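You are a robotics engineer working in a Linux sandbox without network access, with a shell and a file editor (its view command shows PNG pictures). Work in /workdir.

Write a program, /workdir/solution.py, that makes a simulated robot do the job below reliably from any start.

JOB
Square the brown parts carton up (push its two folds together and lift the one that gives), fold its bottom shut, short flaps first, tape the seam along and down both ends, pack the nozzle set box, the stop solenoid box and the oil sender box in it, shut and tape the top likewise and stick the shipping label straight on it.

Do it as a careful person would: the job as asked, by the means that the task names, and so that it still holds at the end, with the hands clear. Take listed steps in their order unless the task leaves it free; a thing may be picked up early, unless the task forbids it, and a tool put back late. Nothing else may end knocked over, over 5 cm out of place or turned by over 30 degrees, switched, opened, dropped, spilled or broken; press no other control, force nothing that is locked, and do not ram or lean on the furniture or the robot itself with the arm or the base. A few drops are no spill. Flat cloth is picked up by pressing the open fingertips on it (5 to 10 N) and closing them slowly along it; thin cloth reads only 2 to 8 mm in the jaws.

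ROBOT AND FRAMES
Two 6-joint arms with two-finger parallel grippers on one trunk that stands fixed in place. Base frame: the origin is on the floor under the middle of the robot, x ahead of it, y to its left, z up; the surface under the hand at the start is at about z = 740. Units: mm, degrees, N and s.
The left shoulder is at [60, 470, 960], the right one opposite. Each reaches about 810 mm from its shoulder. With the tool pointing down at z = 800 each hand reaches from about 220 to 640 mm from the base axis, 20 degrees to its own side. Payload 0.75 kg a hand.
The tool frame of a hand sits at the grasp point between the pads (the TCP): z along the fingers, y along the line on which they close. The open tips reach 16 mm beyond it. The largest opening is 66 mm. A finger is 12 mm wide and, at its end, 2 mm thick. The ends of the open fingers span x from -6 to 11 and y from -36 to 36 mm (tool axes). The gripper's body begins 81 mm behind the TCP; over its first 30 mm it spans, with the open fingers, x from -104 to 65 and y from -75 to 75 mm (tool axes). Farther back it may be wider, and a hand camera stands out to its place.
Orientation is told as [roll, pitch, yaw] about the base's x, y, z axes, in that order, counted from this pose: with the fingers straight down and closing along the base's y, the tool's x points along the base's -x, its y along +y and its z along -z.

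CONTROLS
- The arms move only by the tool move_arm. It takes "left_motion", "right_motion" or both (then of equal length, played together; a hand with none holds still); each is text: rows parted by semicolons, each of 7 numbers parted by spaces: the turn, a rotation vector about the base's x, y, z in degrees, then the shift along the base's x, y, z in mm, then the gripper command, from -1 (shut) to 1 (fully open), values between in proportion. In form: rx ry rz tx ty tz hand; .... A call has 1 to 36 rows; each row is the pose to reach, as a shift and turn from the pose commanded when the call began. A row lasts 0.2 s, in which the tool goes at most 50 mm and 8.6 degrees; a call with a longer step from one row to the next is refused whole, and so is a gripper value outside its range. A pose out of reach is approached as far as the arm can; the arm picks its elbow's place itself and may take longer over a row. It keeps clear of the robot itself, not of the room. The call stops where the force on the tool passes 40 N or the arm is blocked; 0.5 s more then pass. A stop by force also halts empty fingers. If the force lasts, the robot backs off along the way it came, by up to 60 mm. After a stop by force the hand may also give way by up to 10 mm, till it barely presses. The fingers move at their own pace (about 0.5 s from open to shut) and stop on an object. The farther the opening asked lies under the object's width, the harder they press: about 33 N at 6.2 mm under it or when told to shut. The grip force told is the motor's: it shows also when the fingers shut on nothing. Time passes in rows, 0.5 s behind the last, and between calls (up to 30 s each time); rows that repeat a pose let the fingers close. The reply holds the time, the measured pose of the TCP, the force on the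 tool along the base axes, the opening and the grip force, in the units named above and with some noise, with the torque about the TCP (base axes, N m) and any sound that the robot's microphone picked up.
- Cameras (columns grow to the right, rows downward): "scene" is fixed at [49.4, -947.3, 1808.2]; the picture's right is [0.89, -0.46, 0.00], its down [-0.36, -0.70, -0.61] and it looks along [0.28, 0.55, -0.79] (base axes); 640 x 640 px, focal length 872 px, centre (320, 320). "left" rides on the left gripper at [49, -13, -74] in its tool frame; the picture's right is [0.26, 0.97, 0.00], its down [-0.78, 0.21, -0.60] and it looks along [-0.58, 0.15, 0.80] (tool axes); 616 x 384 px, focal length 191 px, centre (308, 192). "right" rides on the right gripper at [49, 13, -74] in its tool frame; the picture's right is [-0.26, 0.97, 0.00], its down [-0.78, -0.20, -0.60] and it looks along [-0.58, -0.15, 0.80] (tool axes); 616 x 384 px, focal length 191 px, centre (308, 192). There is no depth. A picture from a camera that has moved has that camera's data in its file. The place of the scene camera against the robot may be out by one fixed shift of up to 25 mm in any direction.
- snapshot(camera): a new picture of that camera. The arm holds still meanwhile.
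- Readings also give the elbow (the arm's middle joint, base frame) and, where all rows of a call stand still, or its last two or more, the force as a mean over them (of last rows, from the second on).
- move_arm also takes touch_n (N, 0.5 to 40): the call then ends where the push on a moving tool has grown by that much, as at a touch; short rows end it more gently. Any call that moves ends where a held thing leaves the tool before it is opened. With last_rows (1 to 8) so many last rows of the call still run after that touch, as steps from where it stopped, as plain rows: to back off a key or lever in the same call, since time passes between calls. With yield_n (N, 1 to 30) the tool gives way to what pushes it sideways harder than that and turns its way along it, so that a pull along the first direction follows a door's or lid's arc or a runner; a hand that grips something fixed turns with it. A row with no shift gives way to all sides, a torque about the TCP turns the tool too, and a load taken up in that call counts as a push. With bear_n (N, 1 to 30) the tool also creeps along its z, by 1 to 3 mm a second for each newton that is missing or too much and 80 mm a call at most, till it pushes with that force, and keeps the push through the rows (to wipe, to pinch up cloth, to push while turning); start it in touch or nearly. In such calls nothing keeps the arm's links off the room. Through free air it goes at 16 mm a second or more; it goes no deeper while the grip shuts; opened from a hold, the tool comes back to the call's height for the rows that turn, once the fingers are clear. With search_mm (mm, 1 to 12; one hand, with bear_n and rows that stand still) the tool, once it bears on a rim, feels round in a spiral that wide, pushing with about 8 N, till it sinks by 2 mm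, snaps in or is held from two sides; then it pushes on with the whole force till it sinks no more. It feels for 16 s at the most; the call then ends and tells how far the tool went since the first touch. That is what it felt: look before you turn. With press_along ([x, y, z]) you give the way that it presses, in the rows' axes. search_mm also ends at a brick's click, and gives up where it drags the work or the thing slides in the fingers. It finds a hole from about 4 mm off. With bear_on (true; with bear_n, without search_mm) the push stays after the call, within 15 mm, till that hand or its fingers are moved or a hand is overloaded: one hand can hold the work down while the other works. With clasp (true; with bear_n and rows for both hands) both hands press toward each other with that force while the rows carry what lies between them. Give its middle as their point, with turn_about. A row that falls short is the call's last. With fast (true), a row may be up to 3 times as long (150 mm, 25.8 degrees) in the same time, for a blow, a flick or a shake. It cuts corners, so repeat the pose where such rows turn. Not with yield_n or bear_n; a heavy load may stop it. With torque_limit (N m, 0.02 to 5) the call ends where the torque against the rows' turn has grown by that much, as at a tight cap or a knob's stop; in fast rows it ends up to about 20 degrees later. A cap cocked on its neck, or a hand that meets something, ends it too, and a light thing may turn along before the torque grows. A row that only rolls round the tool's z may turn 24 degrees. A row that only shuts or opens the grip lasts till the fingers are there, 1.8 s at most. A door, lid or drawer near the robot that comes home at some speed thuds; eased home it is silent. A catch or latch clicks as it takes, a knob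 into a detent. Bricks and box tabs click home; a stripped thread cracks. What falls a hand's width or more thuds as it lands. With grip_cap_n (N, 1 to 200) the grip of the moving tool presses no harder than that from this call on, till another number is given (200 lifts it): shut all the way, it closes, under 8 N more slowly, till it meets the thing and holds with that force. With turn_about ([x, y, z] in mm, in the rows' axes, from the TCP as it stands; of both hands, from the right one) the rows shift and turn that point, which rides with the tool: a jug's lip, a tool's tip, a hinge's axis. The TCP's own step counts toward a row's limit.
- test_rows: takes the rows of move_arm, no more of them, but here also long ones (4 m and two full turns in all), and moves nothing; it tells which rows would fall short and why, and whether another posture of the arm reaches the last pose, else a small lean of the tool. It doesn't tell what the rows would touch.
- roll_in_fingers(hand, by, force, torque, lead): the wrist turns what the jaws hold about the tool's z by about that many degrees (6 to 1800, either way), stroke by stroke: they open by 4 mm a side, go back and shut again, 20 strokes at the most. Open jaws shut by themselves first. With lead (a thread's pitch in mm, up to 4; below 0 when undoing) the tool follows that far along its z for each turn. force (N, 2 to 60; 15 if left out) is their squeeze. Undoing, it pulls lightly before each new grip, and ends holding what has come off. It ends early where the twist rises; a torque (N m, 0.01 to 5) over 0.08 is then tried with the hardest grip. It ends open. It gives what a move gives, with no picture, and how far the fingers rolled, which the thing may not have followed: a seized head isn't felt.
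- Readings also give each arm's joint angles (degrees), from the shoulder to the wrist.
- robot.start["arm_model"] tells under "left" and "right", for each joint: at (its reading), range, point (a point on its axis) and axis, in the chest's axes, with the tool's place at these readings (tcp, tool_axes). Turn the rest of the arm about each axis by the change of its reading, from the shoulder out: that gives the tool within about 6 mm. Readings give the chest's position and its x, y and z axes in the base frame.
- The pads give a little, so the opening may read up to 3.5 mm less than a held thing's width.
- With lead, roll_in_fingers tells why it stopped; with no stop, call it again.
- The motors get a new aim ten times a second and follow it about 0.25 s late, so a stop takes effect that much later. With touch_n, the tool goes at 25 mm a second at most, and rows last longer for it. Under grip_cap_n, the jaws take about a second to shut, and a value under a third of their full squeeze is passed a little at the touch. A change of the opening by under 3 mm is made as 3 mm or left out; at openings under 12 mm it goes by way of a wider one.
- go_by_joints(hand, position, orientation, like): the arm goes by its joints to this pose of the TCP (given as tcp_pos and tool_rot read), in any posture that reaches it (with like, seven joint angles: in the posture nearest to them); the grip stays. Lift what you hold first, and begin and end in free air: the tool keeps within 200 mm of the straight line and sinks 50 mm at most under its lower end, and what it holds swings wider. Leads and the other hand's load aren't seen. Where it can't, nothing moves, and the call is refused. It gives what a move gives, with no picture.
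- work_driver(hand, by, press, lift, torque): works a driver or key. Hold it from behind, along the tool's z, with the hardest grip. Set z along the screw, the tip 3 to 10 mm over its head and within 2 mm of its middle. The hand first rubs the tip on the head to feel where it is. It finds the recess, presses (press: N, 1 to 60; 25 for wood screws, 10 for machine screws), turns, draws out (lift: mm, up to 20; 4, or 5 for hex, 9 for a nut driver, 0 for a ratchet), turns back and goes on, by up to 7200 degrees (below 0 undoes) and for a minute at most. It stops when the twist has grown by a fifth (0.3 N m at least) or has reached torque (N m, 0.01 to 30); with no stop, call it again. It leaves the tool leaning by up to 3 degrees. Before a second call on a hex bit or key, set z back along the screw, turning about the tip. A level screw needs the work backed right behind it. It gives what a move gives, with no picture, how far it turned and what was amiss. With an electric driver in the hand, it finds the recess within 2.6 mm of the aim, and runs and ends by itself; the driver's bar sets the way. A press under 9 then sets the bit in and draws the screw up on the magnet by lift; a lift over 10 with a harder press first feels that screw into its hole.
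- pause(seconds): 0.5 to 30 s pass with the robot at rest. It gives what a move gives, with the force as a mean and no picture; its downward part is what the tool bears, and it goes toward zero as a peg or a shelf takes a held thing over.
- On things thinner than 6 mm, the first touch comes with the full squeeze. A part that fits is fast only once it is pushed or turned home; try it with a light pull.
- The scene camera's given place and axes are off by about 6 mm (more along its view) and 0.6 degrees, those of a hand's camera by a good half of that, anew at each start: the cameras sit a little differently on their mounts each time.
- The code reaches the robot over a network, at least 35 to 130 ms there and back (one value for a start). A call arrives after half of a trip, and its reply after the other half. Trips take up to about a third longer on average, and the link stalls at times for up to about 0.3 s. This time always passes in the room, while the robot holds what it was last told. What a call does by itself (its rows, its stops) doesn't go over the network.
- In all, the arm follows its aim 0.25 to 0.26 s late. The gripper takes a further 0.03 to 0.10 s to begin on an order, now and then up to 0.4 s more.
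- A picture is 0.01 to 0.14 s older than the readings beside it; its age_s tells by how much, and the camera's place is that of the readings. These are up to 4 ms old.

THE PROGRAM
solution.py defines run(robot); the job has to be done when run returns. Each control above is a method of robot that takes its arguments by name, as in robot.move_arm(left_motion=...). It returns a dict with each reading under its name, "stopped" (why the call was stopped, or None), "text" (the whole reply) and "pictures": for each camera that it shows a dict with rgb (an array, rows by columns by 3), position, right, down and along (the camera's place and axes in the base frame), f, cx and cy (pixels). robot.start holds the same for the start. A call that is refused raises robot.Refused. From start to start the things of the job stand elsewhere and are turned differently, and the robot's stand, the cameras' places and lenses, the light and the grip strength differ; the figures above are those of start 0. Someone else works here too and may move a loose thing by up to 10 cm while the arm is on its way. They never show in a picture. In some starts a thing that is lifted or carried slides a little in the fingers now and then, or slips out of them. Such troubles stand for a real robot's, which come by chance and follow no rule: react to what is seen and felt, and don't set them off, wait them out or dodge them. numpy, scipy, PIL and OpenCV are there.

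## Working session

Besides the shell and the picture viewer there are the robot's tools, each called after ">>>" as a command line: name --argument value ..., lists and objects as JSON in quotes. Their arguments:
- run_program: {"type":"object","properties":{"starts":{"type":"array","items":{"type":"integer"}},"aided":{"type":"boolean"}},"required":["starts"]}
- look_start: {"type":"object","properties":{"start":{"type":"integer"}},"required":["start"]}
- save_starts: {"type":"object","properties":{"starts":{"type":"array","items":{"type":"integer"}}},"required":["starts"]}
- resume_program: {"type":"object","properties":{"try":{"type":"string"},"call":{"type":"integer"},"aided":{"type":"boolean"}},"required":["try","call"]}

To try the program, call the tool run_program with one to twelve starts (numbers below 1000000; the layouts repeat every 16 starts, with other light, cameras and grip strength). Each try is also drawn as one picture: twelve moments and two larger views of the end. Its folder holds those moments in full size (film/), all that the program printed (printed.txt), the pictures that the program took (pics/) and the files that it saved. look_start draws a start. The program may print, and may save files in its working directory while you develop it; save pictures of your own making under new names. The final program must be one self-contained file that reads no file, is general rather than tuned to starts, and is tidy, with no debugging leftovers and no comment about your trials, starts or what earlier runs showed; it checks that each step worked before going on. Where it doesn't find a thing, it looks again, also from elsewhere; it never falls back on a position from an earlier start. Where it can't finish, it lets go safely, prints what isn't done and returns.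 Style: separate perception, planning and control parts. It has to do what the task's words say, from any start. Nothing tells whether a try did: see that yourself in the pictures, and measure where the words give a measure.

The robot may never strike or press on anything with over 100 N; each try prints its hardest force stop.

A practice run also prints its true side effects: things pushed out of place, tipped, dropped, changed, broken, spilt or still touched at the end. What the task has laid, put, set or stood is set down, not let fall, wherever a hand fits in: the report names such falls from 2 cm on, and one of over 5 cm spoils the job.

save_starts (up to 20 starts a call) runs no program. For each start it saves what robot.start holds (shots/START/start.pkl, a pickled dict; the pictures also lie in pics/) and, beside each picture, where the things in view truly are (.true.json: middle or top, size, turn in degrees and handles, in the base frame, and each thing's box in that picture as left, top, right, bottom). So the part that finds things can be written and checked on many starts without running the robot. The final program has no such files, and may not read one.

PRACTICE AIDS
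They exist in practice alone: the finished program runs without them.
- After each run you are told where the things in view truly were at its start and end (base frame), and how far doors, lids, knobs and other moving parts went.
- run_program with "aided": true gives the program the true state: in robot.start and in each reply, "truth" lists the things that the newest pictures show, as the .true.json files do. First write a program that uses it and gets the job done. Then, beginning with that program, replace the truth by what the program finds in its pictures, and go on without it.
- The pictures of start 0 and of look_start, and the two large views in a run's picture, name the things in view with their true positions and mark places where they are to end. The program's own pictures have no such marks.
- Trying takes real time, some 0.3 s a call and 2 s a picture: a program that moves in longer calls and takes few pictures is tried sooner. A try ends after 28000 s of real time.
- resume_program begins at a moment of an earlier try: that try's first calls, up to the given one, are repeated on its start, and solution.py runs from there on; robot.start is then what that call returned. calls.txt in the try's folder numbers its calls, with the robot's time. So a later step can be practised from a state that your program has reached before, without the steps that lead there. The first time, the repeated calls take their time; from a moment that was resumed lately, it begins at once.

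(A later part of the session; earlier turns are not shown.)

```bash
cd /workdir; cat src/job.py src/dev.py; cat dev/mk.sh dev/log.sh
```

```text
# ======================================================================================
# The job
# ======================================================================================

CLEAR_LEVEL = 960.0


class Unfinished(Exception):
    pass


class Worker:
    """Looking and getting about, which every step of the job needs."""

    def __init__(self, robot):
        self.rig = Rig(robot)
        self.left, self.right = self.rig.left, self.rig.right
        self.eyes, self.poses = None, {}

    def pictures(self, *cameras):
        return [self.eyes.picture(shot) for shot in self.rig.shoot(*cameras)]

    def rise(self, *hands):
        low = {hand: raised(hand, self.rig.arms[hand].goal, CLEAR_LEVEL) for hand in hands
               if self.rig.arms[hand].goal[0][2] < CLEAR_LEVEL - 5}
        if low:
            self.rig.move(free=True, **low)

    def hop(self, **poses):
        """Up, across and down to the given poses. A hand that is not named goes to its rest."""
        poses = {**REST, **poses}
        moving = {hand: pose for hand, pose in poses.items()
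                  if steps_needed(self.rig.arms[hand].goal, pose, 8, 3) > 1 or pose is not REST[hand]}
        for _ in range(2):
            self.rise(*moving)
            if not moving or self.rig.travel(**{hand: raised(hand, pose, CLEAR_LEVEL) for hand, pose in moving.items()}):
                break
        low = {hand: pose for hand, pose in moving.items() if pose[0][2] < CLEAR_LEVEL}
        if low and not self.rig.move(free=True, **low):
            raise Unfinished("something is in the way of the hands")

    def look(self, target, finder):
        """Looks at a place from more and more sides till the finder gives something."""
        pictures = []
        for variant in range(3):
            self.hop(**side_views(vec(*target), variant))
            pictures += self.pictures(*HANDS, "scene")
            found = finder(pictures)
            if found is not None:
                return found
        return None

    def overview(self, variant):
        shots = []
        for i, poses in enumerate(survey_poses(variant)):
            self.hop(**poses)
            shots += self.rig.shoot(*HANDS, *["scene"] * (i % 4 == 0))
        return shots

    def locate(self, name):
        """Finds a thing on the table near where it was last seen, else anywhere."""
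        last = self.poses[name]
        pose = self.look((*last[:2], TABLE), lambda pictures: FINDERS[name](pictures, around(last, 180)))
        for variant in range(2):
            if pose is None:
                pose = FINDERS[name]([self.eyes.picture(shot) for shot in self.overview(variant)])
        if pose is None:
            raise Unfinished(f"the {name} is nowhere to be seen")
        self.poses[name] = pose

    def still_there(self, name, hand, tolerance):
        """Looks from where the hand hovers, and takes the thing's pose from that if it has hardly changed."""
        last = self.poses[name]
        fit = Fit(MODELS[name], last, (8, 8, 5), self.pictures(hand, "scene"))
        pose = sure(fit)
        if pose is None or norm((pose - last)[:2]) > tolerance or abs(pose[2] - last[2]) > 12:
            return False
        self.poses[name] = pose
        return True

    def survey(self):
        """Finds everything, and calibrates the arms and cameras on it."""
        for variant in range(3):
            shots = self.overview(variant)
            self.eyes = Eyes(shots)
            self.eyes.calibrate(shots, [(flat_carton, spot_flat_carton([self.eyes.picture(shot) for shot in shots]))])
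            pictures = [self.eyes.picture(shot) for shot in shots]
            found = {name: finder(pictures) for name, finder in FINDERS.items()}
            found = {name: pose for name, pose in found.items() if pose is not None}
            if CARTON in found:
                fit = self.eyes.calibrate(shots, [(MODELS[name], pose) for name, pose in found.items()])
                self.poses.update(zip(found, fit.values.reshape(-1, 3)))
                if len(self.poses) == len(FINDERS) and fit.agreement > 0.75:
                    for hand, arm in self.rig.arms.items():
                        arm.correct(self.eyes.offsets[hand])
                    return
        raise Unfinished("not found: " + ", ".join(name for name in FINDERS if name not in self.poses))

    def room(self, but=()):
        return room_of(self.poses, *(name for name in self.poses if name not in but))


class Job(Worker):

    # ---- boxes

    def take_box(self, name, hold):
        """False if the box isn't where it was thought to be, or isn't caught."""
        hand, arm = hold.hand, self.rig.arms[hold.hand]
        self.hop(**{hand: raised(hand, box_grip(name, self.poses[name], hold, 85), 0)})
        if not self.still_there(name, hand, 15):
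            return False
        pose = self.poses[name]
        self.rig.settle(**{hand: box_grip(name, pose, hold, 35)})
        self.rig.move(step=12, **{hand: box_grip(name, pose, hold)})
        if norm(arm.lag()) < 9:
            self.rig.move(dwell=3, **{hand: (None, None, 0)})
            if self.holds_box(name, hand):
                return True
        self.rig.move(dwell=2, **{hand: (None, None, FULL_OPENING)})
        self.rig.move(free=True, **{hand: box_grip(name, pose, hold, 60)})
        return False

    def holds_box(self, name, hand):
        return -6 < self.rig.arms[hand].width - BOXES[name][2] < 4

    def carry_box(self, name, spots, *spot_costs):
        for _ in range(4):
            room = self.room(but=[name])
            hold, spot = plan_carry(name, self.poses, room, spots, *spot_costs)
            hand, level = hold.hand, hold._replace(roll=0)
            if self.take_box(name, hold):
                self.rig.move(step=25, free=True, **{hand: carrying_way(name, self.poses[name], spot, hold, room)})
                if self.holds_box(name, hand):
                    self.rig.move(step=15, **{hand: box_grip(name, spot, level, lift=10, opening=0)})
                    self.rig.move(step=5, **{hand: box_grip(name, spot, level, lift=-4, opening=0)})
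                    self.rig.move(dwell=2, **{hand: box_grip(name, spot, level, lift=-1)})
                    self.rig.move(step=20, free=True, **{hand: raised(hand, box_grip(name, spot, level, 85), 0)})
                    self.poses[name] = spot
                    if self.still_there(name, hand, 15):
                        return
            self.locate(name)
        raise Unfinished(f"the {name} can't be moved")

    def clear_space(self, space):
        for name in BOXES:
            if obstacles_of(name, self.poses[name])[0].distance(space) < 10:
                self.carry_box(name, parking_spots(), parking_cost(name, space))

    # ---- squaring

    def slide_flat_carton(self):
        """Makes room, and slides the flat carton to where both hands can get at its folds."""
        self.station = work_station(self.poses)
        place = squaring_place(self.poses)
        for tolerance in (8, 10, 13, 17, 22, 28):
            self.clear_space(np.vstack([squaring_space(self.poses[CARTON], place), work_space(self.station)]))
            start = self.poses[CARTON]
            if norm((start - place)[:2]) < tolerance and abs(start[2] - place[2]) < tolerance / 2.5:
                return
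            p, R, opening = flat_presser(on_bench(start))
            self.hop(right=(p + 130 * Z, R, opening))
            if self.still_there(CARTON, "right", 25):
                way = [flat_presser(on_bench(pose)) for pose in (self.poses[CARTON], *flat_way(self.poses[CARTON], place, 6))]
                self.rig.move(right=(way[0][0] + 12 * Z, way[0][1]))
                depth = self.rig.press("right", way[0], -Z, 5)
                self.rig.move(right=[(p - depth * Z, R) for p, R, _ in way], step=15, swing=4, dwell=2)
                self.rig.move(right=(self.right.goal[0] + 0.8 * self.right.lag() * (1, 1, 0), None), step=5, dwell=1)
                self.rig.move(right=(self.right.p + 15 * Z, self.right.R), step=10, free=True)
                self.poses[CARTON] = place
            self.locate(CARTON)
        raise Unfinished("the flat carton doesn't slide to its place")

    def feel_table(self, **poses):
        """Lowers the hands on to the table at these poses. Gives how much higher than thought they find it."""
        self.hop(**{hand: lifted(pose, 70) for hand, pose in poses.items()})
        self.rig.move(free=True, **{hand: lifted(pose, 10) for hand, pose in poses.items()})
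        self.rig.move(step=4, dwell=1, **{hand: lifted(pose, -5) for hand, pose in poses.items()})
        return [self.rig.arms[hand].p[2] - pose[0][2] for hand, pose in poses.items()]

    def crack_open(self, carton, height):
        """Pushes the folds together and lifts the one that gives. It only gives to a push right on the creases."""
        move = self.rig.move
        low, level = self.feel_table(left=fold_stop(carton, -110, 0), right=fold_lifter(carton, 0, -12, 0))
        self.dbg("touch %.1f %.1f" % (low, level))
        level += height
        move(left=fold_stop(carton, -110, low + 1), right=fold_lifter(carton, 0, -10, level), free=True)
        self.rig.settle(1.0, right=fold_lifter(carton, 0, -4, level))
        show(self.rig, "settled %.1f" % (self.right.p[2] - fold_lifter(carton, 0, -4, level)[0][2]))
        move(left=[fold_stop(carton, -93, low), fold_stop(carton, -93, low - 6)], step=4)
        way = [fold_lifter(carton, *step, level) for step in ((2, 4), (9, 11), (15, 15), (23, 10), (36, -1))]
        if move(right=way, step=4) and -self.right.lag() @ carton.x < 10 and self.right.force @ carton.x < 14:
            self.dbg("cracked")
            return True
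        self.dbg("locked")
        move(right=[fold_lifter(carton, angle, -2, level) for angle in (25, 12, 2)], step=8)
        move(left=fold_stop(carton, -115, 15), right=fold_lifter(carton, 2, -20, level), free=True)
        return False

    def take_fold(self, carton, angle):
        """Brings the hands to the folds of a carton that is partly open."""
        self.hop(left=fold_stop(carton, -115, 70), right=fold_lifter(carton, angle, -25, 40))
        self.rig.move(left=[fold_stop(carton, -112, 10), fold_stop(carton, -100, 0)],
                      right=[fold_lifter(carton, angle, -18, -3), fold_lifter(carton, angle, 0, -3)], step=8)

    def overbend(self, carton, angle):
        """Leans the opening carton well past square, since card springs back."""
        move = self.rig.move
        move(right=[fold_lifter(carton, a, -1, 3) for a in np.linspace(angle, 92, 7)[1:]], step=8)
        self.dbg("92")
        move(right=[fold_lifter(carton, 92, -1, 1, 3), top_presser(carton, 92, 7)], swing=3, dwell=1)
        self.dbg("over")
        move(left=[fold_stop(carton, -114, 25), fold_stop(carton, -170, CLEAR_LEVEL - TABLE)], free=True)
        move(right=[top_presser(carton, a, 7) for a in (100, 112, 124, 132, 137)], step=8, dwell=15)
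        self.dbg("136")
        move(right=[top_presser(carton, *step) for step in ((128, 3), (114, 0), (102, -6), (96, -50))], step=8, free=True)
        self.dbg("released")

    def square_carton(self):
        self.tube = vec(*self.poses[CARTON], 0)
        heights = itertools.cycle(FOLD_LEVEL + vec(0, 1.5, -1.5))
        for _ in range(9):
            carton, angle = on_bench(self.tube), self.tube[3]
            if angle > 12:
                self.take_fold(carton, angle)
                self.overbend(carton, angle)
            elif self.crack_open(carton, next(heights)):
                self.overbend(carton, 36)
            guesses = [vec(*self.tube[:3], angle) for angle in (3, 30, 60, 90)]
            self.tube = self.look(carton.at(0, 0, 70), lambda pictures: find_tube(pictures, guesses))
            log("tube", self.tube)
            if self.tube is None:
                break
            if self.tube[3] > 86:
                return
        raise Unfinished("the carton doesn't open")

    def stand_upturned(self):
        tube = on_bench(self.tube)
        move = self.rig.move
        self.hop(right=tube_grip(tube, -25, 80, 38))
        move(right=[tube_grip(tube, -20, 15, 28), tube_grip(tube, -8, 5, 24)], free=True)
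        move(right=[tube_grip(tube, 50, -6, 22), tube_grip(tube, 80, -3, 12), tube_grip(tube, 82)], step=15, free=True)
        self.rig.settle(right=tube_grip(tube, 82))
        move(right=(None, None, 0), dwell=4)
        self.dbg("gripped")
        goal = vec(*self.station, SHORTS_YAW)
        move(right=upturning_way(tube, goal), step=22, swing=6, free=True)
        self.dbg("hanging")
        move(right=wall_grip(goal, -6), step=5, dwell=1)
        self.dbg("down")
        move(right=wall_grip(goal, -2, 36), dwell=2)
        move(right=wall_grip(goal, 110, 36), step=25, free=True)
        self.top, self.mouth = UPTURNED_TOP, vec(*goal, *OPEN)
        self.see_carton()

    def see_carton(self):
        found = self.look((*self.mouth[:2], self.top - 50), lambda pictures: find_standing_carton(pictures, self.top, self.mouth))
        if found is None:
            raise Unfinished("the carton isn't standing where it should")
        self.mouth = found

    def steps(self):
        return [("find the things", self.survey), ("make room", self.slide_flat_carton),
                ("square the carton", self.square_carton), ("stand it bottom up", self.stand_upturned)]


# ---- dev only
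import pickle, time
np.set_printoptions(precision=1,suppress=True,linewidth=150)
_LOG=open('log.txt','w')
def log(*a):
    _LOG.write(' '.join(str(x) for x in a)+'\n'); _LOG.flush()
def fm(v,k=0): return ','.join('%.*f'%(k,x) for x in v)
_N=[0]; TRUTH={}; _SHOTS=open('shots.pkl','wb')
_send0=Rig.send
def _send(s,rows,options):
    ok=_send0(s,rows,options); _N[0]+=1
    if not ok: log('  STOP#%d'%_N[0],str(s.reply['stopped'])[:70],[l[:160] for l in s.reply['text'].split('\n') if 'out of reach' in l])
    snd=[l for l in s.reply['text'].split('\n') if 'sound' in l.lower() or 'heard' in l.lower()]
    if snd: log('  SND#%d'%_N[0],snd)
    return ok
Rig.send=_send
_aim0=Arm.aim; _W={}
def _aim(s,pose):
    c=_aim0(s,pose); q=s.goal_joints-s.offsets; sl=reach_left(s.name,*pose)
    if (sl<6 or (q<JOINT_RANGE[:,0]+1).any() or (q>JOINT_RANGE[:,1]-1).any()) and _W.get(s.name)!=_N[0]:
        _W[s.name]=_N[0]; log('  IKWARN#%d'%_N[0],s.name,q.round(),round(sl))
    return c
Arm.aim=_aim
def _shoot(s,*cams):
    arms={n:(a.joints-a.offsets,a.width) for n,a in s.arms.items()}; out=[]
    for c in cams:
        rep=s.robot.snapshot(camera=c); _N[0]+=1; d=rep['pictures'][c]; out.append(Shot(c,d,arms))
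        T={t['name'].replace('brown parts ',''):t for t in rep.get('truth',[])}
        for t in T.values(): t['n']=_N[0]
        TRUTH.update(T)
        pickle.dump((_N[0],c,{**d,'rgb':cv2.imencode('.png',d['rgb'])[1]},arms,T),_SHOTS); _SHOTS.flush()
    return out
Rig.shoot=_shoot
def show(r,tag='',hands='lr'):
    o='#%d %s'%(_N[0],tag)
    for a in r.arms.values():
        if a.name[0] in hands: o+=' |%s p%s e%s F%s w%.0f'%(a.name[0],fm(a.p),fm(-a.lag()),fm(a.force),a.width)
    log(o)
def truth(r,cam='scene'):
    if cam: r.shoot(cam)
    return {k:t for k,t in TRUTH.items() if t['n']>=_N[0]-(0 if cam else 2)}
def state(r,cam='scene',watch=('carton',)):
    T=truth(r,cam); o=[]
    for n,t in T.items():
        if 'now' in t and ('flap' in n and abs(t['now'])>2 or 'left wall' in n): o.append('%s=%.0f'%(''.join(w[0] for w in n.split()[1:]),t['now']))
    for n in watch:
        if n in T: o.append('%s(%d,%d,%d)y%dt%d'%(n.split()[-1].upper(),*T[n]['centre'],T[n]['yaw'],T[n]['tilt']))
    log('    ',' '.join(sorted(o))); return T

def _dbg(s,tag='',cam='scene'):
    show(s.rig,tag); state(s.rig,cam)
Worker.dbg=_dbg
def _wrap(cls,name,after=None):
    f=getattr(cls,name)
    def g(s,*a,**k):
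        r=f(s,*a,**k); log('#%d'%_N[0],name,*[x for x in a if isinstance(x,(str,Hold))],'->',r,after(s,*a) if after else ''); return r
    setattr(cls,name,g)
TN={CARTON:'carton',GUN:'blue tape gun',LABEL:'shipping label'}
def perr(s,name,*a):
    t=TRUTH.get(TN.get(name,name)); p=s.poses.get(name)
    if t is None or p is None: return str(p)
    return '%s err %s,%.0f'%(fm(p),fm(p[:2]-t['centre'][:2]),wrap(p[2]-t['yaw']-90*(name==LABEL),180))
_wrap(Worker,'locate',perr); _wrap(Worker,'still_there',perr)
_wrap(Worker,'survey',lambda s:' | '.join(n[:3]+' '+perr(s,n) for n in s.poses))
_wrap(Job,'take_box',lambda s,n,h:'w%.0f'%s.rig.arms[h.hand].width)
import sys, types
_M=sys.modules['sol']=types.ModuleType('sol')
for _k,_c in list(globals().items()):
    if isinstance(_c,type) and _c.__module__==__name__: _c.__module__='sol'; setattr(_M,_k,_c)
def true_carton(s):
    n=max(t['n'] for t in TRUTH.values()); T={k:t for k,t in TRUTH.items() if t['n']>=n-2}
    W={k.split()[1]:vec(*t['centre']) for k,t in T.items() if k.endswith('wall')}
    if 'carton' in T: W['front']=vec(*T['carton']['centre'])
    o=''
    if 'front' in W and 'back' in W: o='%s,%.0f'%(fm(((W['front']+W['back'])/2)[:2]),wrap(heading(W['front']-W['back'])+90,180))
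    elif 'left' in W and 'right' in W: o='%s,%.0f'%(fm(((W['left']+W['right'])/2)[:2]),wrap(heading(W['left']-W['right']),180))
    side='bottom' if s.top>900 else 'top'
    return o+' '+' '.join(sorted('%s=%.0f'%(k.split()[1][0],t['now']) for k,t in T.items() if side+' flap' in k or k.endswith('left wall')))
_wrap(Job,'see_carton',lambda s:'carton %s true %s'%(fm(s.mouth),true_carton(s)))
def drive(robot,resume=None,last=99,hook=None):
    import traceback
    job=Job(robot); first=0
    if resume:
        run,first=resume; d=pickle.load(open('/workdir/runs/%s/ck%d.pkl'%(run,first),'rb'))
        _N[0]=d.pop('_N'); job.__dict__.update(d); job.rig.robot=robot; job.rig.reply=robot.start
    if hook: hook(job)
    steps=job.steps()
    for i in range(first,len(steps)+1):
        job.rig.robot=None; rep=job.rig.reply; job.rig.reply=None
        pickle.dump({**job.__dict__,'_N':_N[0]},open('ck%d.pkl'%i,'wb')); job.rig.robot=robot; job.rig.reply=rep
        log('== ck%d @%d t=%s'%(i,_N[0],rep.get('t')),steps[i][0] if i<len(steps) else 'END')
        if i>last or i==len(steps): break
        try: steps[i][1]()
        except Unfinished as e: log('UNFINISHED',e); break
        except Exception: log(traceback.format_exc()[-900:]); break
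    return job
#!/bin/bash
# build an experiment: stdin is appended to the libs
cd /workdir; cat src/geo.py src/things.py src/see.py src/plan.py src/ctl.py $(ls src/job.py 2>/dev/null) src/dev.py "$@" - > solution.py; python3 -m py_compile solution.py
#!/bin/bash
D=${1:-$(/workdir/dev/last.sh)}; awk '/^     /{sub(/^ +/," ");printf "%s",$0;next}{printf "\n%s",$0}END{print ""}' $D/log.txt
```

```bash
cd /workdir; cat src/see.py
```

```text
# ======================================================================================
# Perception: pictures
# ======================================================================================

# Ranges of hue (degrees) and saturation in white-balanced log-chroma, and of brightness against the table.
COLOURS = {"card": ((-74, -46), (0.2, 1.3), (0.16, 9)), "tape": ((-71, -54), (0.55, 2), (0.16, 9)),
           "orange": ((-51, -15), (0.36, 3), (0.16, 9)), "yellow": ((-108, -73), (0.3, 4), (0.16, 9)),
           "green": ((-170, -125), (0.3, 3), (0.16, 9)), "blue": ((118, 155), (0.25, 0.9), (0.2, 9)),
           "white": ((-181, 181), (-1, 0.2), (0.9, 9)), "dark": ((-181, 181), (-1, 0.5), (0, 0.58))}
LABELLED = ("orange", "yellow", "green")
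CELL = 4.0


def chroma(rgb):
    return np.log((rgb[..., [0, 2]] + 4) / (rgb[..., [1]] + 4))


def pixel(values):
    return np.round(values * 16).astype(np.int32)


def outline(points):
    """Indices of the convex hull's corners, in the order that puts the outside to the edge's right."""
    return cv2.convexHull(points.astype(np.float32), clockwise=False, returnPoints=False)[:, 0]


def level_grid(xs, ys, z):
    return np.stack(np.meshgrid(np.arange(*xs, CELL), np.arange(*ys, CELL), [z]), -1)[:, :, 0]


def blobs(mask, least=12):
    """The outer contours of a mask's patches, small gaps bridged, largest first."""
    closed = cv2.morphologyEx(mask.astype(np.uint8), cv2.MORPH_CLOSE, np.ones((5, 5), np.uint8))
    contours = cv2.findContours(closed, cv2.RETR_EXTERNAL, cv2.CHAIN_APPROX_NONE)[0]
    return sorted((c for c in contours if cv2.contourArea(c) >= least), key=cv2.contourArea, reverse=True)


class Picture:
    """A picture with its camera. `doubt` bounds the error of the camera's pose: a turn about `pivot`, a shift."""

    def __init__(self, data, position, axes, pivot, doubt):
        self.rgb = cv2.GaussianBlur(np.asarray(data["rgb"], np.float32), (0, 0), 0.6)
        self.size = self.rgb.shape[:2]
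        self.f, self.centre = data["f"], vec(data["cx"], data["cy"]) - 0.5
        self.position, self.axes, self.pivot, self.doubt = position, axes, pivot, np.repeat(doubt, 3)
        self.hidden = np.zeros(self.size, np.uint8)
        self.masks = {}

    def placed(self, error):
        """The camera's position and axes after a turn (degrees) about the pivot and a shift."""
        R = from_rotvec(error[:3])
        return self.pivot + R @ (self.position - self.pivot) + error[3:], self.axes @ R.T

    def correct(self, error):
        self.position, self.axes = self.placed(error)

    def project(self, points, error=None):
        """Pixel coordinates; points behind the camera give NaN."""
        position, axes = (self.position, self.axes) if error is None else self.placed(error)
        q = (points - position) @ axes.T
        return self.centre + self.f * q[..., :2] / np.where(q[..., 2:] > 5, q[..., 2:], np.nan)

    def sample(self, layer, pixels, outside=0):
        flat = np.nan_to_num(pixels, nan=-99).clip(-99, 9999).astype(np.float32).reshape(-1, pixels.shape[-2], 2)
        values = cv2.remap(layer, flat, None, cv2.INTER_LINEAR, borderValue=(outside,) * 3)
        return values.reshape(pixels.shape[:-1] + layer.shape[2:])

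    def shows(self, points):
        return self.sample(self.hidden, self.project(points), 1) == 0

    def silhouette(self, solids):
        mask = np.zeros(self.size, np.uint8)
        for solid in solids:
            corners = self.project(solid)
            corners = corners[~np.isnan(corners[:, 0])].clip(-4000, 4000)
            if len(corners) > 2:
                cv2.fillConvexPoly(mask, pixel(corners[outline(corners)]), 1, shift=4)
        return mask

    def table_colour(self):
        """The chroma and brightness of the grey table."""
        grid = level_grid((255, 650), (-600, 300), TABLE)
        colours = self.sample(self.rgb, self.project(grid))[self.shows(grid)]
        colours = colours[colours[:, 1] > 60]
        tints, grey = chroma(colours), np.zeros(2)
        for radius in (0.25, 0.15, 0.08, 0.05):
            near = np.linalg.norm(tints - grey, axis=1) < radius
            if near.sum() < 30:
                return None
            grey = np.median(tints[near], axis=0)
        return grey, float(np.median(colours[near, 1]))

    def balance(self, grey, brightness):
        tint = (chroma(self.rgb) - grey).astype(np.float32)
        self.saturation = np.hypot(tint[..., 0], tint[..., 1])
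        self.hue = np.degrees(np.arctan2(tint[..., 1], tint[..., 0]))
        self.value = self.rgb.max(axis=2) / brightness

    def mask(self, colour):
        if colour not in self.masks:
            found = 1 - self.hidden
            for layer, (low, high) in zip((self.hue, self.saturation, self.value), COLOURS[colour]):
                found &= (layer > low) & (layer < high)
            if colour in LABELLED:
                for blob in blobs(found):
                    cv2.fillConvexPoly(found, cv2.convexHull(blob), 1)
            strength = np.clip((self.value - 0.9) / 0.45, 0, 1) if colour == "white" else 1
            self.masks[colour] = (found * strength).astype(np.float32)
        return self.masks[colour]


# ======================================================================================
# Perception: fitting a model's outline to pictures
# ======================================================================================

def outline_samples(picture, parts, error, spacing=5.0):
    """Points on the outline of each colour: vertex pairs, blend, pixel, outward normal and colour."""
    starts = np.cumsum([0] + [len(solid) for _, solid in parts])
    pixels = picture.project(np.vstack([solid for _, solid in parts]), error)
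    hulls = {i: starts[i] + outline(pixels[starts[i]:starts[i + 1]]) for i in range(len(parts))
             if not np.isnan(pixels[starts[i]:starts[i + 1]]).any()}
    rows = []
    for i, hull in hulls.items():
        for a, b in zip(hull, np.roll(hull, -1)):
            n = min(150, int(norm(pixels[b] - pixels[a]) / spacing + 0.5)) if parts[i][0] else 0
            rows += [(a, b, (k + 0.5) / n, i) for k in range(n)]
    rows = np.array(rows).reshape(-1, 4)
    a, b, blend, owner = rows[:, 0].astype(int), rows[:, 1].astype(int), rows[:, 2:3], rows[:, 3].astype(int)
    along = pixels[b] - pixels[a]
    normals = along[:, ::-1] * (1, -1) / np.linalg.norm(along, axis=1, keepdims=True)
    points = pixels[a] + blend * along
    keep = np.ones(len(rows), bool)
    colours = np.array([parts[i][0] for i in owner])
    for i, hull in hulls.items():
        edges = pixels[np.roll(hull, -1)] - pixels[hull]
        offsets = (points + 1.5 * normals)[:, None] - pixels[hull]
        inside = (offsets[..., 0] * edges[:, 1] - offsets[..., 1] * edges[:, 0] < 0).all(axis=1)
        keep &= ~(inside & (owner != i) & ((colours == parts[i][0]) | (parts[i][0] is None)))
    return a[keep], b[keep], blend[keep], points[keep], normals[keep], colours[keep]


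def edge_offsets(picture, colour, points, normals, reach):
    """How far along each normal the colour ends (NaN if it doesn't), and whether that could be seen."""
    steps = np.arange(-reach - 3, reach + 4)
    lines = points[:, None] + normals[:, None] * steps[:, None]
    profile = picture.sample(picture.mask(colour), lines)
    blind = picture.sample(picture.hidden, lines, 1) > 0
    index = np.arange(3, len(steps) - 3)
    inner = (profile[:, index - 3] + profile[:, index - 2] + profile[:, index - 1]) / 3
    outer = (profile[:, index + 3] + profile[:, index + 2] + profile[:, index + 1]) / 3
    drop = np.where(blind[:, index + 3] | blind[:, index - 3], 0, inner - outer)
    best = np.argmax(drop - 0.25 * np.abs(steps[index]) / reach, axis=1)
    rows = np.arange(len(points))
    window = picture.sample(picture.rgb, lines)[rows[:, None], best[:, None] + np.arange(7)]
    contrast = window[:, 0] - window[:, -1]
    share = ((window - window[:, -1:]) * contrast[:, None]).sum(axis=2) / ((contrast ** 2).sum(axis=1)[:, None] + 1)
    offsets = steps[index][best] - 3.5 + share.clip(0, 1).sum(axis=1)
    return np.where(drop[rows, best] > 0.55, offsets, np.nan), ~blind[:, reach:reach + 7].any(axis=1)


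class Fit:
    """The parameters at which a model's outline best matches some pictures.

    `model(parameters)` gives a list of (colour, convex solid); a colour of None only hides. The
    cameras' poses are corrected along with the parameters, within their doubt and the covariance `shared`.
    """

    def __init__(self, model, guess, spread, pictures, reaches=(14, 10, 6, 4, 3, 3), shared=0.0):
        self.model, self.pictures, n = model, pictures, len(guess)
        self.prior = np.concatenate([guess, np.zeros(6 * len(pictures))])
        covariance = np.diag(np.concatenate([spread, *(picture.doubt for picture in pictures)]) ** 2.0)
        covariance[n:, n:] += shared
        self.stiffness = np.linalg.inv(covariance)
        self.state = self.prior.copy()
        for reach in reaches:
            self.step(n, reach)
        self.values, self.errors = self.state[:n], self.state[n:].reshape(-1, 6)
        self.sigma = np.sqrt(np.diag(self.covariance))[:n]

    def step(self, n, reach):
        def vertices(values):
            return np.vstack([solid for _, solid in self.model(values)])

        values = self.state[:n]
        parts, here = self.model(values), vertices(values)
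        nudged = [vertices(values + 0.1 * change) for change in np.eye(n)]
        jacobians, offsets, self.seen, self.matched = [np.zeros((0, len(self.state)))], [[]], [], []
        for k, picture in enumerate(self.pictures):
            own = slice(n + 6 * k, n + 6 * k + 6)
            error = self.state[own]
            a, b, blend, points, normals, colours = outline_samples(picture, parts, error)
            found, seen = np.full(len(a), np.nan), np.zeros(len(a), bool)
            for colour in set(colours):
                these = colours == colour
                found[these], seen[these] = edge_offsets(picture, colour, points[these], normals[these], reach)
            self.seen.append(int(seen.sum()))
            self.matched.append(int((seen & (np.abs(found) < 2.5)).sum()))
            J = np.zeros((len(a), len(self.state)))
            moved = [picture.project(other, error) for other in nudged]
            moved += [picture.project(here, error + 0.1 * change) for change in np.eye(6)]
            for column, pixels in zip([*range(n), *range(own.start, own.stop)], moved):
                J[:, column] = ((pixels[a] + blend * (pixels[b] - pixels[a]) - points) * normals).sum(axis=1) / 0.1
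            usable = ~np.isnan(found + J.sum(axis=1))
            jacobians.append(J[usable])
            offsets.append(found[usable])
        J, offsets = np.vstack(jacobians), np.concatenate(offsets)
        change = np.zeros(len(self.state))
        for scale in (reach, reach / 2, reach / 4, reach / 4):
            weights = 0.25 / (1 + ((offsets - J @ change) / scale) ** 2)
            self.covariance = np.linalg.inv(J.T @ (J * weights[:, None]) + self.stiffness)
            change = self.covariance @ (J.T @ (weights * offsets) + self.stiffness @ (self.prior - self.state))
        self.state = self.state + change

    @property
    def agreement(self):
        """The share of the visible outline that the pictures bear out."""
        return sum(self.matched) / (sum(self.seen) + 5)


# ======================================================================================
# Perception: finding things
# ======================================================================================

WORKTOP = (140, 720), (-760, 480)


def plan_view(pictures, colour, z, area):
    """For each cell of a level grid, the share of the pictures in which it has this colour."""
    grid = level_grid(*area, z)
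    votes, views = np.zeros(grid.shape[:2], np.float32), np.zeros(grid.shape[:2], np.float32)
    for picture in pictures:
        votes += picture.sample(picture.mask(colour), picture.project(grid))
        views += picture.shows(grid)
    return votes / np.maximum(views, 1)


def scan(pictures, patches, yaws, area=WORKTOP):
    """The pose (x, y, yaw) at which patches (colour, z, weight, x range, y range) fit best, and its score."""
    views = {key: plan_view(pictures, *key, area) for key in {patch[:2] for patch in patches}}
    half = int(max(np.abs(patch[3:]).max() for patch in patches) * 1.42 / CELL) + 1
    best = -np.inf, None
    for yaw in yaws:
        score = 0
        for colour, z, weight, xs, ys in patches:
            corners = placed(block(xs, ys, (0,)), 0, turn(Z, yaw))[[0, 1, 3, 2], :2] / CELL + half
            kernel = cv2.fillConvexPoly(np.zeros((2 * half + 1,) * 2, np.float32), pixel(corners), 1, shift=4)
            score = score + weight * cv2.filter2D(views[colour, z], -1, kernel / kernel.sum(),
                                                  borderType=cv2.BORDER_CONSTANT)
        row, column = np.unravel_index(np.argmax(score), score.shape)
        if score[row, column] > best[0]:
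            best = float(score[row, column]), vec(area[0][0] + column * CELL, area[1][0] + row * CELL, yaw)
    return best[::-1]


def rectangle(colour, z, xs, ys, margin):
    """Patches that score 1 for a rectangle of a colour with none of it around."""
    wider = (xs[0] - margin, xs[1] + margin), (ys[0] - margin, ys[1] + margin)
    ratio = np.ptp(wider[0]) * np.ptp(wider[1]) / (np.ptp(xs) * np.ptp(ys))
    return [(colour, z, 1 + 0.5 / (ratio - 1), xs, ys), (colour, z, -0.5 * ratio / (ratio - 1), *wider)]


def around(point, reach):
    return (point[0] - reach, point[0] + reach), (point[1] - reach, point[1] + reach)


def search(model, guesses, steps, pictures, colour="card"):
    """The parameters near some guess at which a model's silhouette covers most of a colour and least else."""
    gains = [(2 * picture.mask(colour) - 1) * (1 - picture.hidden) for picture in pictures]

    def score(values):
        solids = [solid for _, solid in model(values)]
        return sum(cv2.mean(gain, mask)[0] * cv2.countNonZero(mask) for gain, mask in
                   zip(gains, (picture.silhouette(solids) for picture in pictures)))

    best = max(((score(guess), guess) for guess in guesses), key=lambda pair: pair[0])
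    for scale in (1, 1, 1, 0.5, 0.5, 0.25):
        for change in np.diag(steps)[np.nonzero(steps)] * scale:
            best = max(best, *((score(best[1] + sign * change), best[1] + sign * change) for sign in (1, -1)),
                       key=lambda pair: pair[0])
    return best[1]


def best_fit(model, guesses, spread, pictures):
    return max((Fit(model, guess, spread, pictures) for guess in guesses), key=lambda fit: sum(fit.matched))


def sure(fit, agreement=0.6, sigma=(4, 4, 5)):
    """The fitted parameters, or None unless the pictures bear them out and pin them down."""
    return fit.values if fit.agreement > agreement and (fit.sigma[:3] < sigma).all() else None


def spot_flat_carton(pictures, area=WORKTOP):
    return scan(pictures, rectangle("card", TABLE + 9, (-99, 241), (-120, 120), 30), range(-180, 0, 6), area)[0]


def find_flat_carton(pictures, area=WORKTOP):
    """Of the two ways in which the outline fits, the one whose slots lie on dark lines."""
    def slot_brightness(pose):
        lines = [Frame((*pose[:2], TABLE + 9), pose[2]).at(u, side * v)
                 for u in range(34, 49) for side in (1, -1) for v in range(60, 112, 4)]
        lines = np.reshape(lines, (15, -1, 3))
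        values = [np.where(picture.shows(lines), picture.sample(picture.value, picture.project(lines)), np.nan)
                  for picture in pictures]
        ratios = np.concatenate([value.min(axis=0) / value.max(axis=0) for value in values])
        return np.mean([1, *ratios[~np.isnan(ratios)]])

    def reversed_pose(pose):
        return vec(*Frame((*pose[:2], 0), pose[2]).at(142, 0)[:2], wrap(pose[2] + 180))

    pose = Fit(flat_carton, spot_flat_carton(pictures, area), (30, 30, 10), pictures).values
    return sure(Fit(flat_carton, min(pose, reversed_pose(pose), key=slot_brightness), (10, 10, 5), pictures))


def find_box(name, pictures, area=WORKTOP):
    colour, length, width, height = BOXES[name]
    patches = rectangle(colour, TABLE + height / 2, (-length / 2, length / 2), (-width / 2, width / 2), 25)
    pose, score = scan(pictures, patches, range(0, 180, 15), area)
    if score < 0.3:
        return None
    return sure(best_fit(box_model(name), [pose + (0, 0, d) for d in (0, 45, 90, -45)], (30, 30, 45), pictures))


def find_gun(pictures, area=WORKTOP):
    patches = [("blue", GUN_LEVEL, 0.4, (-148, -28), (-28, -7)), ("blue", GUN_LEVEL + 26, 0.3, (14, 60), (-16, 30)),
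               ("card", GUN_LEVEL + 12, 0.4, (-15, 89), (-45, 59))]
    pose, score = scan(pictures, patches, range(0, 360, 8), area)
    return sure(Fit(gun_model, pose, (30, 30, 15), pictures)) if score > 0.45 else None


def find_label(pictures, area=WORKTOP):
    """The label on its feeder, which faces the robot's side of the table."""
    patches = [("white", LABEL_LEVEL, 1.0, (-50, 50), (-31, 31))]
    patches += [("white", LABEL_LEVEL, -0.33, xs, ys)
                for xs, ys in (((-15, 88), (35, 56)), ((-15, 88), (-56, -35)), ((55, 88), (-35, 35)))]
    pose, score = scan(pictures, patches, range(-80, 81, 10), area)
    return sure(Fit(label_model(LABEL_LEVEL), pose, (15, 15, 10), pictures), 0.45) if score > 0.35 else None


def find_tube(pictures, guesses):
    """The opened carton that lies on the table: its pose and the angle to which it is open."""
    start = search(lying_carton, guesses, (30, 30, 12, 14), pictures)
    return sure(Fit(lying_carton, start, (15, 15, 8, 10), pictures))


def find_standing_carton(pictures, top, guess):
    """Its place, its heading and the angles of the four upper flaps."""
    model = standing_carton(top)
    start = search(model, [guess], (25, 25, 12, 15, 15, 15, 15), pictures)
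    return sure(Fit(model, start, (15, 15, 8, 12, 12, 12, 12), pictures))


FINDERS = {CARTON: find_flat_carton, GUN: find_gun, LABEL: find_label,
           **{name: functools.partial(find_box, name) for name in BOXES}}
MODELS = {CARTON: flat_carton, GUN: gun_model, LABEL: label_model(LABEL_LEVEL),
          **{name: box_model(name) for name in BOXES}}


# ======================================================================================
# Perception: the cameras and their calibration
# ======================================================================================

JOINT_DOUBT = vec(1.0, 0.6, 0.6, 2.5, 1.5, 3.5)
MOUNT_DOUBT, SCENE_DOUBT = np.repeat((0.35, 1.0), 3), np.repeat((0.7, 15.0), 3)


class Shot:
    """A raw picture, with each arm's joint readings and opening at that time."""

    def __init__(self, camera, data, arms):
        self.camera, self.data, self.arms = camera, data, arms
        self.position = vec(*data["position"])
        self.axes = np.array([data["right"], data["down"], data["along"]], float)


def moved(mount, error):
    return mount[0] + error[3:], mount[1] @ from_rotvec(error[:3]).T


class Eyes:
    """Turns shots into pictures whose cameras stand where they truly stood."""

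    def __init__(self, shots):
        """`shots` must show the table in each camera, and the open fingers in the hands' own."""
        self.offsets = {hand: np.zeros(6) for hand in HANDS}
        self.scene_error = np.zeros(6)
        self.told_mounts, self.mounts, self.light = {}, {}, {}
        for camera in ("scene", *HANDS):
            own = [shot for shot in shots if shot.camera == camera]
            if camera in HANDS:
                self.told_mounts[camera] = self.mounts[camera] = self.mount_as_told(own)
            colours = [colour for colour in (self.unbalanced(shot).table_colour() for shot in own) if colour]
            self.light[camera] = [np.median(part, axis=0) for part in zip(*colours or [(np.zeros(2), 140)])]
            if camera in HANDS:
                self.mounts[camera] = self.mount_by_fingers(own)

    @staticmethod
    def mount_as_told(shots):
        poses = [forward_kinematics(shot.camera, shot.arms[shot.camera][0]) for shot in shots]
        u, _, v = np.linalg.svd(sum(shot.axes @ R for shot, (_, R) in zip(shots, poses)))
        return np.median([(shot.position - p) @ R for shot, (p, R) in zip(shots, poses)], axis=0), u @ v

    def mount_by_fingers(self, shots):
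        """The fingers stand still in their own camera while the background changes."""
        camera, mount = shots[0].camera, self.told_mounts[shots[0].camera]
        rgb = np.percentile([shot.data["rgb"] for shot in shots], 70, axis=0)
        picture = Picture({**shots[0].data, "rgb": rgb}, *mount, mount[0], (0.35, 5.0))
        tips = picture.project(block((3,), (-33, 33), (0,))).mean(axis=0).astype(int)
        picture.hidden[:] = 1
        picture.hidden[tips[1] - 50:tips[1] + 95, tips[0] - 135:tips[0] + 135] = 0
        picture.balance(*self.light[camera])
        wedges = [("dark", wedge) for wedge in finger_wedges(FULL_OPENING)]
        fit = Fit(lambda _: wedges, [], [], [picture], (16, 14, 10, 6, 4, 3, 3))
        return moved(mount, fit.errors[0]) if fit.agreement > 0.6 else mount

    def joints(self, shot, hand):
        q = shot.arms[hand][0]
        if hand == shot.camera:
            position, axes = self.told_mounts[hand]
            R = shot.axes.T @ axes
            q = nearest_joints(hand, shot.position - R @ position, R, q)
        return q + self.offsets[hand]

    def unbalanced(self, shot):
        poses = {hand: (*forward_kinematics(hand, self.joints(shot, hand)), shot.arms[hand][1]) for hand in HANDS}
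        solids = [solid for hand in HANDS if hand != shot.camera for solid in arm_solids(hand, *poses[hand])]
        if shot.camera in HANDS:
            (p, R, opening), (position, axes) = poses[shot.camera], self.mounts[shot.camera]
            picture = Picture(shot.data, p + R @ position, axes @ R.T, p, (0.3, 1.5))
            solids += [placed(solid, p, R) for solid in finger_solids(opening)]
        else:
            position, axes = moved((shot.position, shot.axes), self.scene_error)
            picture = Picture(shot.data, position, axes, position, (0.05, 1.0))
        picture.hidden = picture.silhouette(solids)
        return picture

    def picture(self, shot):
        picture = self.unbalanced(shot)
        picture.balance(*self.light[shot.camera])
        return picture

    def sensitivity(self, shot):
        """How the camera's error follows from those of the left arm, the right arm and the scene camera."""
        gain = np.zeros((6, 30))
        if shot.camera in HANDS:
            first, q = 12 * HANDS.index(shot.camera), self.joints(shot, shot.camera)
            p, R = forward_kinematics(shot.camera, q)
            for i, change in enumerate(np.eye(6)):
                there, turned = forward_kinematics(shot.camera, q + 0.1 * change)
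                gain[:, first + i] = np.concatenate([rotvec(turned @ R.T), there - p]) / 0.1
            gain[:, first + 6:first + 12] = np.kron(np.eye(2), R)
        else:
            gain[:, 24:] = np.eye(6)
        return gain

    def calibrate(self, shots, things):
        """Corrects the joints' zero points and the cameras so that all shots agree on (model, pose) pairs."""
        def model(values):
            return [part for (one, _), pose in zip(things, values.reshape(-1, 3)) for part in one(pose)]

        pictures = [self.picture(shot) for shot in shots]
        gain = np.vstack([self.sensitivity(shot) for shot in shots])
        doubt = np.diag(np.concatenate([JOINT_DOUBT, MOUNT_DOUBT] * 2 + [SCENE_DOUBT]) ** 2)
        guess = np.concatenate([pose for _, pose in things])
        fit = Fit(model, guess, np.full(len(guess), 30.0), pictures, (28, 22, 16, 12, 8, 5, 4, 3, 3),
                  gain @ doubt @ gain.T)
        change = doubt @ gain.T @ fit.stiffness[len(guess):, len(guess):] @ fit.errors.ravel()
        for hand, own in zip(HANDS, change[:24].reshape(2, 12)):
            self.offsets[hand] = self.offsets[hand] + own[:6]
            position, axes = self.mounts[hand]
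            self.mounts[hand] = moved((from_rotvec(own[6:9]) @ position, axes), own[6:])
        self.scene_error = self.scene_error + change[24:]
        return fit
```

```bash
cd /workdir; cat dev/fake.py dev/stubs.py dev/e1.py dev/e2.py dev/e4.py dev/e6.py dev/e7.py; cat dev/lay.json | head -c 600
```

```text
"""Kinematic dry run of solution.py with perception stubbed: catches crashes and poses out of range."""
import sys,os,json,tempfile,numpy as np
os.chdir(tempfile.mkdtemp())
src=open('/workdir/solution.py').read(); G={'__name__':'solx'}; exec(compile(src,'solution.py','exec'),G); globals().update({k:v for k,v in G.items() if not k.startswith('__')})
LAY=json.load(open('/workdir/dev/lay.json'))
def lay(k):
    L=LAY[str(k)]; return {CARTON:vec(*L['carton']),GUN:vec(*L['blue tape gun']),LABEL:vec(*L['shipping label'])+(0,0,90),**{n:vec(*L[n]) for n in BOXES}}
class Fake:
    class Refused(Exception): pass
    def __init__(s):
        s.c={'left':(vec(354,17,1027),TOOL_DOWN),'right':(vec(435,-392,988),TOOL_DOWN)}; s.w={'left':66,'right':66}; s.t=0; s.q={h:inverse_kinematics(h,s.c[h][0]+16*s.c[h][1][:,2],s.c[h][1]) for h in HANDS}; s.start=s.rep()
    def rep(s):
        r={'stopped':None,'text':'','t':round(s.t),'pictures':{}}
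        for h in HANDS:
            q=s.q[h]+joint_give(s.q[h])[0]; p,R=forward_kinematics(h,q)
            r.update({h+'_tcp_pos':p-16*R[:,2],h+'_tool_rot':Rotation.from_matrix(R@TOOL_DOWN).as_euler('xyz',degrees=True),h+'_ft_force':[0,0,0],h+'_gripper_width':s.w[h],h+'_joint angles':[*q[:2],0,*q[2:]]})
        return r
    def move_arm(s,left_motion=None,right_motion=None,**o):
        for h,m in (('left',left_motion),('right',right_motion)):
            if not m: continue
            rows=np.array([[float(x) for x in r.split()] for r in m.split(';')]); p0,R0=s.c[h]; assert len(rows)<=36
            for r in rows:
                s.c[h]=p0+r[3:6],from_rotvec(r[:3])@R0; s.q[h]=nearest_joints(h,s.c[h][0]+16*s.c[h][1][:,2],s.c[h][1],s.q[h])
            s.w[h]=(rows[-1,6]+1)*33
        s.t+=0.2*len(rows)+.5; return s.rep()
    def pause(s,seconds): return s.rep()
exec(open('/workdir/dev/stubs.py').read())
for k in [int(a) for a in sys.argv[1:]] or range(16):
    LAYOUT=k; G['_LOG']=open('log.txt','w'); G['_N'][0]=0; drive(Fake())
    L=open('log.txt').read().split('\n'); bad=[l.strip() for l in L if not l.startswith(('==','#','tube','carton')) and l.strip()]
    print(k,[l for l in L if l.startswith('==')][-1],*bad,sep=' | ' if len(bad)<7 else '\n')
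def _survey(s): s.poses=lay(LAYOUT)
Worker.survey=_survey
Worker.still_there=lambda s,*a:True
Worker.dbg=lambda s,*a,**k:None
Worker.pictures=lambda s,*c:[]
Job.holds_box=lambda s,*a:True
_loc=Worker.locate
Worker.locate=lambda s,n:s.hop(**side_views(vec(*s.poses[n][:2],TABLE)))
G['find_tube']=lambda p,g:g[-1]
G['find_standing_carton']=lambda p,t,g:g
G['true_carton']=lambda s:''
G['show']=lambda *a,**k:None
def pusher(f,d,half,s_,h,t,w):
    z=-d*sin(t)-Z*cos(t); x=-d*cos(t)+Z*sin(t)
    return (f.origin+d*(half-s_)+Z*h,np.column_stack([x,np.cross(z,x),z]),w)
def both(r,f,d,half,pts,t,w,**kw):
    return r.move(right=[pusher(f,d,half,s_,h,t,w) for s_,h in pts],left=[pusher(f,-d,half,s_,h,t,w) for s_,h in pts],**kw)
GP=vec(-40,-17.5,0); GR=turn(Y,-10)@TOOL_DOWN; ROLLER=vec(141.5,-52,0)
HELD=turn(Y,-18)@TOOL_DOWN
def gun_pose(f,x,z,lean,y=0):
    G=np.column_stack([-Z,f.x,-f.y])@turn(Z,-lean); R=G@HELD
    return (f.at(x,y,z)+G@(GP-ROLLER)+16*R[:,2],R)
def pick_gun(r):
    r.travel(right=(vec(420,-420,1000),TOOL_DOWN,50))
    g=truth(r,'right')['blue tape gun']; G=turn(Z,g['yaw']); o=vec(*g['centre']); log(g)
    D=G@GR; p=o+G@GP+16*D[:,2]
    r.travel(right=(p-D[:,2]*80,D,50)); r.move(right=(p,D),step=10,free=True)
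    r.move(right=(None,None,0),dwell=5); show(r,'gun','r')
    r.move(right=(p+[0,0,150],D),step=15,free=True); show(r,'lift','r'); log(truth(r,'right')['blue tape gun'])
def holder(f,x,h,t=40,w=60):
    return (f.at(x,0,h),tool_axes(f.x*sin(t)-Z*cos(t),f.y),w)
def roller_true(T,f):
    g=T.get('blue tape gun')
    if not g: return None
    c=f.local(vec(*g['centre'])); d=f.local(vec(*g['handles'][0]))-c
    lean=math.degrees(math.atan2(d[0],d[2]))+10.66; side=math.degrees(math.asin(d[1]/94.6))
    G=turn(X,-side)@np.column_stack([-Z,X,-Y])@turn(Z,-lean)
    return 'roller %s lean %.0f side %.0f'%(fm(c+G@ROLLER),lean,side)
HELD=turn(Y,-38)@TOOL_DOWN
def swung(w,x,z,l,d):
    return gun_pose(Frame(w.at(x,0,0),w.yaw+d),-10,z+8,l)
def straight_wrist(w,x,z):
    def off(v):
        q=inverse_kinematics('right',*swung(w,x,z,*v)); return [q[4]*cos(q[3]),q[4]*sin(q[3])]
    return least_squares(off,[-45,0]).x
def side_hold(f,x,y,h,t=30,w=40):
    return (f.at(x,y,h),tool_axes(-f.y*sin(t)-Z*cos(t),f.x),w)
def gun_true(T):
    g=T.get('blue tape gun'); c=vec(*g['centre']); d=vec(*g['handles'][0])-c
    return c,d
def gun_in_tool(r,cam='scene'):
    T=truth(r,cam)
    if 'blue tape gun' not in T: T=truth(r,'right')
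    c,d=gun_true(T); a=r.right
    dt=a.R.T@d; ct=a.R.T@(c-a.p)
    return 'c_tool %s pitch %.1f pry %.1f'%(fm(ct),math.degrees(math.atan2(-dt[2],dt[0])),math.degrees(math.asin(dt[1]/94.6)))
class Gun:
    def __init__(s,r):
        T=truth(r)
        if 'blue tape gun' not in T: T=truth(r,'right')
        c,d=gun_true(T); a=r.right; dt=unit(a.R.T@d)
        # gun axes in the tool
        y0=Y-dt*(dt@Y); y0=unit(y0); z=unit(np.cross(-dt,y0)); x=turn(z,-10.66)@(-dt)
        s.G=np.column_stack([x,np.cross(z,x),z]); s.roller=a.R.T@(c-a.p)+s.G@ROLLER
        log('gun',s.G.round(2).tolist(),s.roller)
    def pose(s,w,x,z,l,d=0,y=0):
        f=Frame(w.origin,w.yaw+d)
        R=np.column_stack([-Z,f.x,-f.y])@turn(Z,-l)@s.G.T
        return (w.at(x,y,z)-R@s.roller,R)
    def straight(s,w,x,z):
        def off(v):
            q=inverse_kinematics('right',*s.pose(w,x,z,*v)); return [q[4]*cos(q[3]),q[4]*sin(q[3])]
        return least_squares(off,[-45,0]).x
def press(r,name,pose,d,want,first=0,most=25):
    a=r.arms[name]; k=first
    while True:
        r.move(**{name:(pose[0]+d*k,*pose[1:])},step=6)
        lag=a.lag()@d
        if lag>want-1.5 or k>=most: break
        k+=max(3,want-max(lag,0))
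    log('press',name,round(k),round(lag,1),fm(a.force)); return k-lag
class Gun0(Gun):
    def __init__(s):
        u,_,v=np.linalg.svd(np.array([[-0.79, 0.04, -0.61], [0.05, 1.0, 0.0], [0.61, -0.03, -0.79]])); s.G=u@v; s.roller=vec(-154.4,-27.9,100.7)
def clasp_hand(c,f,side,roll,gap,t=5):
    d=f.y*side
    z=-d*cos(t)-Z*sin(t)
    R=turn(z*-side,-roll)@np.column_stack([f.x,np.cross(z,f.x),z])
    return (c+d*gap-R[:,0]*3,R,0)
BOX={'nozzle set box':(105,40,32),'stop solenoid box':(85,50,45),'oil sender box':(60,40,40)}
def box_true(r,name,cams=('scene','left','right')):
    for c in cams:
        T=truth(r,c)
        if name in T: return Frame((*T[name]['centre'][:2],740),T[name]['yaw']),T[name]
def down(xdir): return np.column_stack([xdir,np.cross(-Z,xdir),-Z])
def stage(r,name):
    b,_=box_true(r,name); h=BOX[name][2]
    if b.origin[0]<245:
        r.travel(left=(b.at(0,0,h+60),TOOL_DOWN,0)); r.move(left=(b.at(0,0,h-4),TOOL_DOWN),step=8); r.move(left=(b.at(0,0,h-4)+vec(25,-50,0),TOOL_DOWN),step=10); show(r,'drag','l')
        r.move(left=(b.at(0,0,h+60)+vec(25,-50,0),TOOL_DOWN),free=True); b,t=box_true(r,name); log(t['centre'],t['yaw'])
    opts=[]
    for s in (1,-1):
        R=down(b.x*s); q=inverse_kinematics('left',b.at(0,0,20),R)
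        for s2 in (1,-1):
            R2=down(Y*s2); q2=inverse_kinematics('left',vec(315,25,760),R2); opts.append((max(abs(q[5]),abs(q2[5]))+abs(q[5]-q2[5])*.3,R,R2))
    _,R,R2=min(opts,key=lambda o:o[0])
    r.travel(left=(b.at(0,0,h+70),R,66)); r.settle(left=(b.at(0,0,h+15),R)); r.move(left=(b.at(0,0,h-20),R),step=12,free=True)
    r.move(left=(None,None,0),dwell=3); show(r,'grip','l')
    r.move(left=(b.at(0,0,h+70),R),step=20,dwell=3,free=True); show(r,'lift','l')
    r.travel(left=(vec(315,25,740+h+60),R2,0)); r.move(left=(vec(315,25,740+h-10),R2),free=True); r.move(left=(vec(315,25,740+h-22),R2),step=5); show(r,'set','l')
    r.move(left=(None,None,66),dwell=2); r.move(left=(vec(315,25,740+h+70),R2),free=True); r.travel(left=(vec(280,300,950),R2,66))
def pack(r,name,w,e,off):
    b,t=box_true(r,name); h=BOX[name][2]; d=b.x if b.x[1]>0 else -b.x; log(t['centre'],t['yaw'])
    R=down(d); p=b.origin-d*off
    r.travel(right=(p+Z*190,turn(X,15)@R,66)); r.move(right=(p+Z*(h+15),R),free=True); r.settle(right=(p+Z*(h+12),R)); r.move(right=(p+Z*(h-15),R),step=10,free=True)
    r.move(right=(None,None,0),dwell=3); show(r,'grip','r')
    R2=down(w.y); fl=747.5+h-15
    r.move(right=[(p+Z*120,turn(X,8)@R),(p+Z*235-Y*30,turn(X,20)@R),(vec(*w.at(e,-12)[:2],975),R2)],step=30,free=True); log(truth(r,'right').get(name,{}).get('centre'))
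    r.settle(right=(vec(*w.at(e,-12)[:2],930),R2)); r.move(right=(vec(*w.at(e,-12)[:2],fl+25),R2),step=15); show(r,'in','r')
    r.move(right=(vec(*w.at(e,-12)[:2],fl-3),R2),step=5); show(r,'set','r')
    r.move(right=(None,None,min(66,BOX[name][1]+14)),dwell=2); state(r,'right',('carton',name))
    return R2
def shove(r,w,R,name,e0,sg):
    P=lambda e,z:(vec(*w.at(e,-8)[:2],z),R)
    top=747.5+BOX[name][2]
    r.move(right=P(e0,top+14),step=12); r.move(right=(*P(-sg*14,top+14),0),step=10,dwell=2); r.move(right=P(-sg*14,top-14),step=8); show(r,'beside','r')
    r.move(right=P(sg*10,top-14),step=6); r.move(right=(*P(sg*10,top-14),33),dwell=1); r.move(right=(*P(sg*10,top-14),66),dwell=2); show(r,'pushed','r')
    r.move(right=[(*P(0,top-10),50),P(0,950)],step=20,free=True)
{"0": {"carton": [366.0, -256.0, -79.0], "nozzle set box": [282.0, 13.0, -82.0], "stop solenoid box": [376.0, 9.0, -95.0], "oil sender box": [370.0, 155.0, -25.0], "shipping label": [541.0, 13.0, -116.0], "blue tape gun": [451.0, -584.0, -2.0]}, "1": {"carton": [470.0, -94.0, -68.0], "nozzle set box": [361.0, 281.0, -170.0], "stop solenoid box": [346.0, 110.0, -40.0], "oil sender box": [544.0, 86.0, -159.0], "shipping label": [517.0, 198.0, -91.0], "label feeder": [550.0, 197.0, -91.0], "blue tape gun": [494.0, -511.0, -10.0]}, "3": {"nozzle set box": [332.0, 293.0, 116.0], "stop solenoid box"
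```

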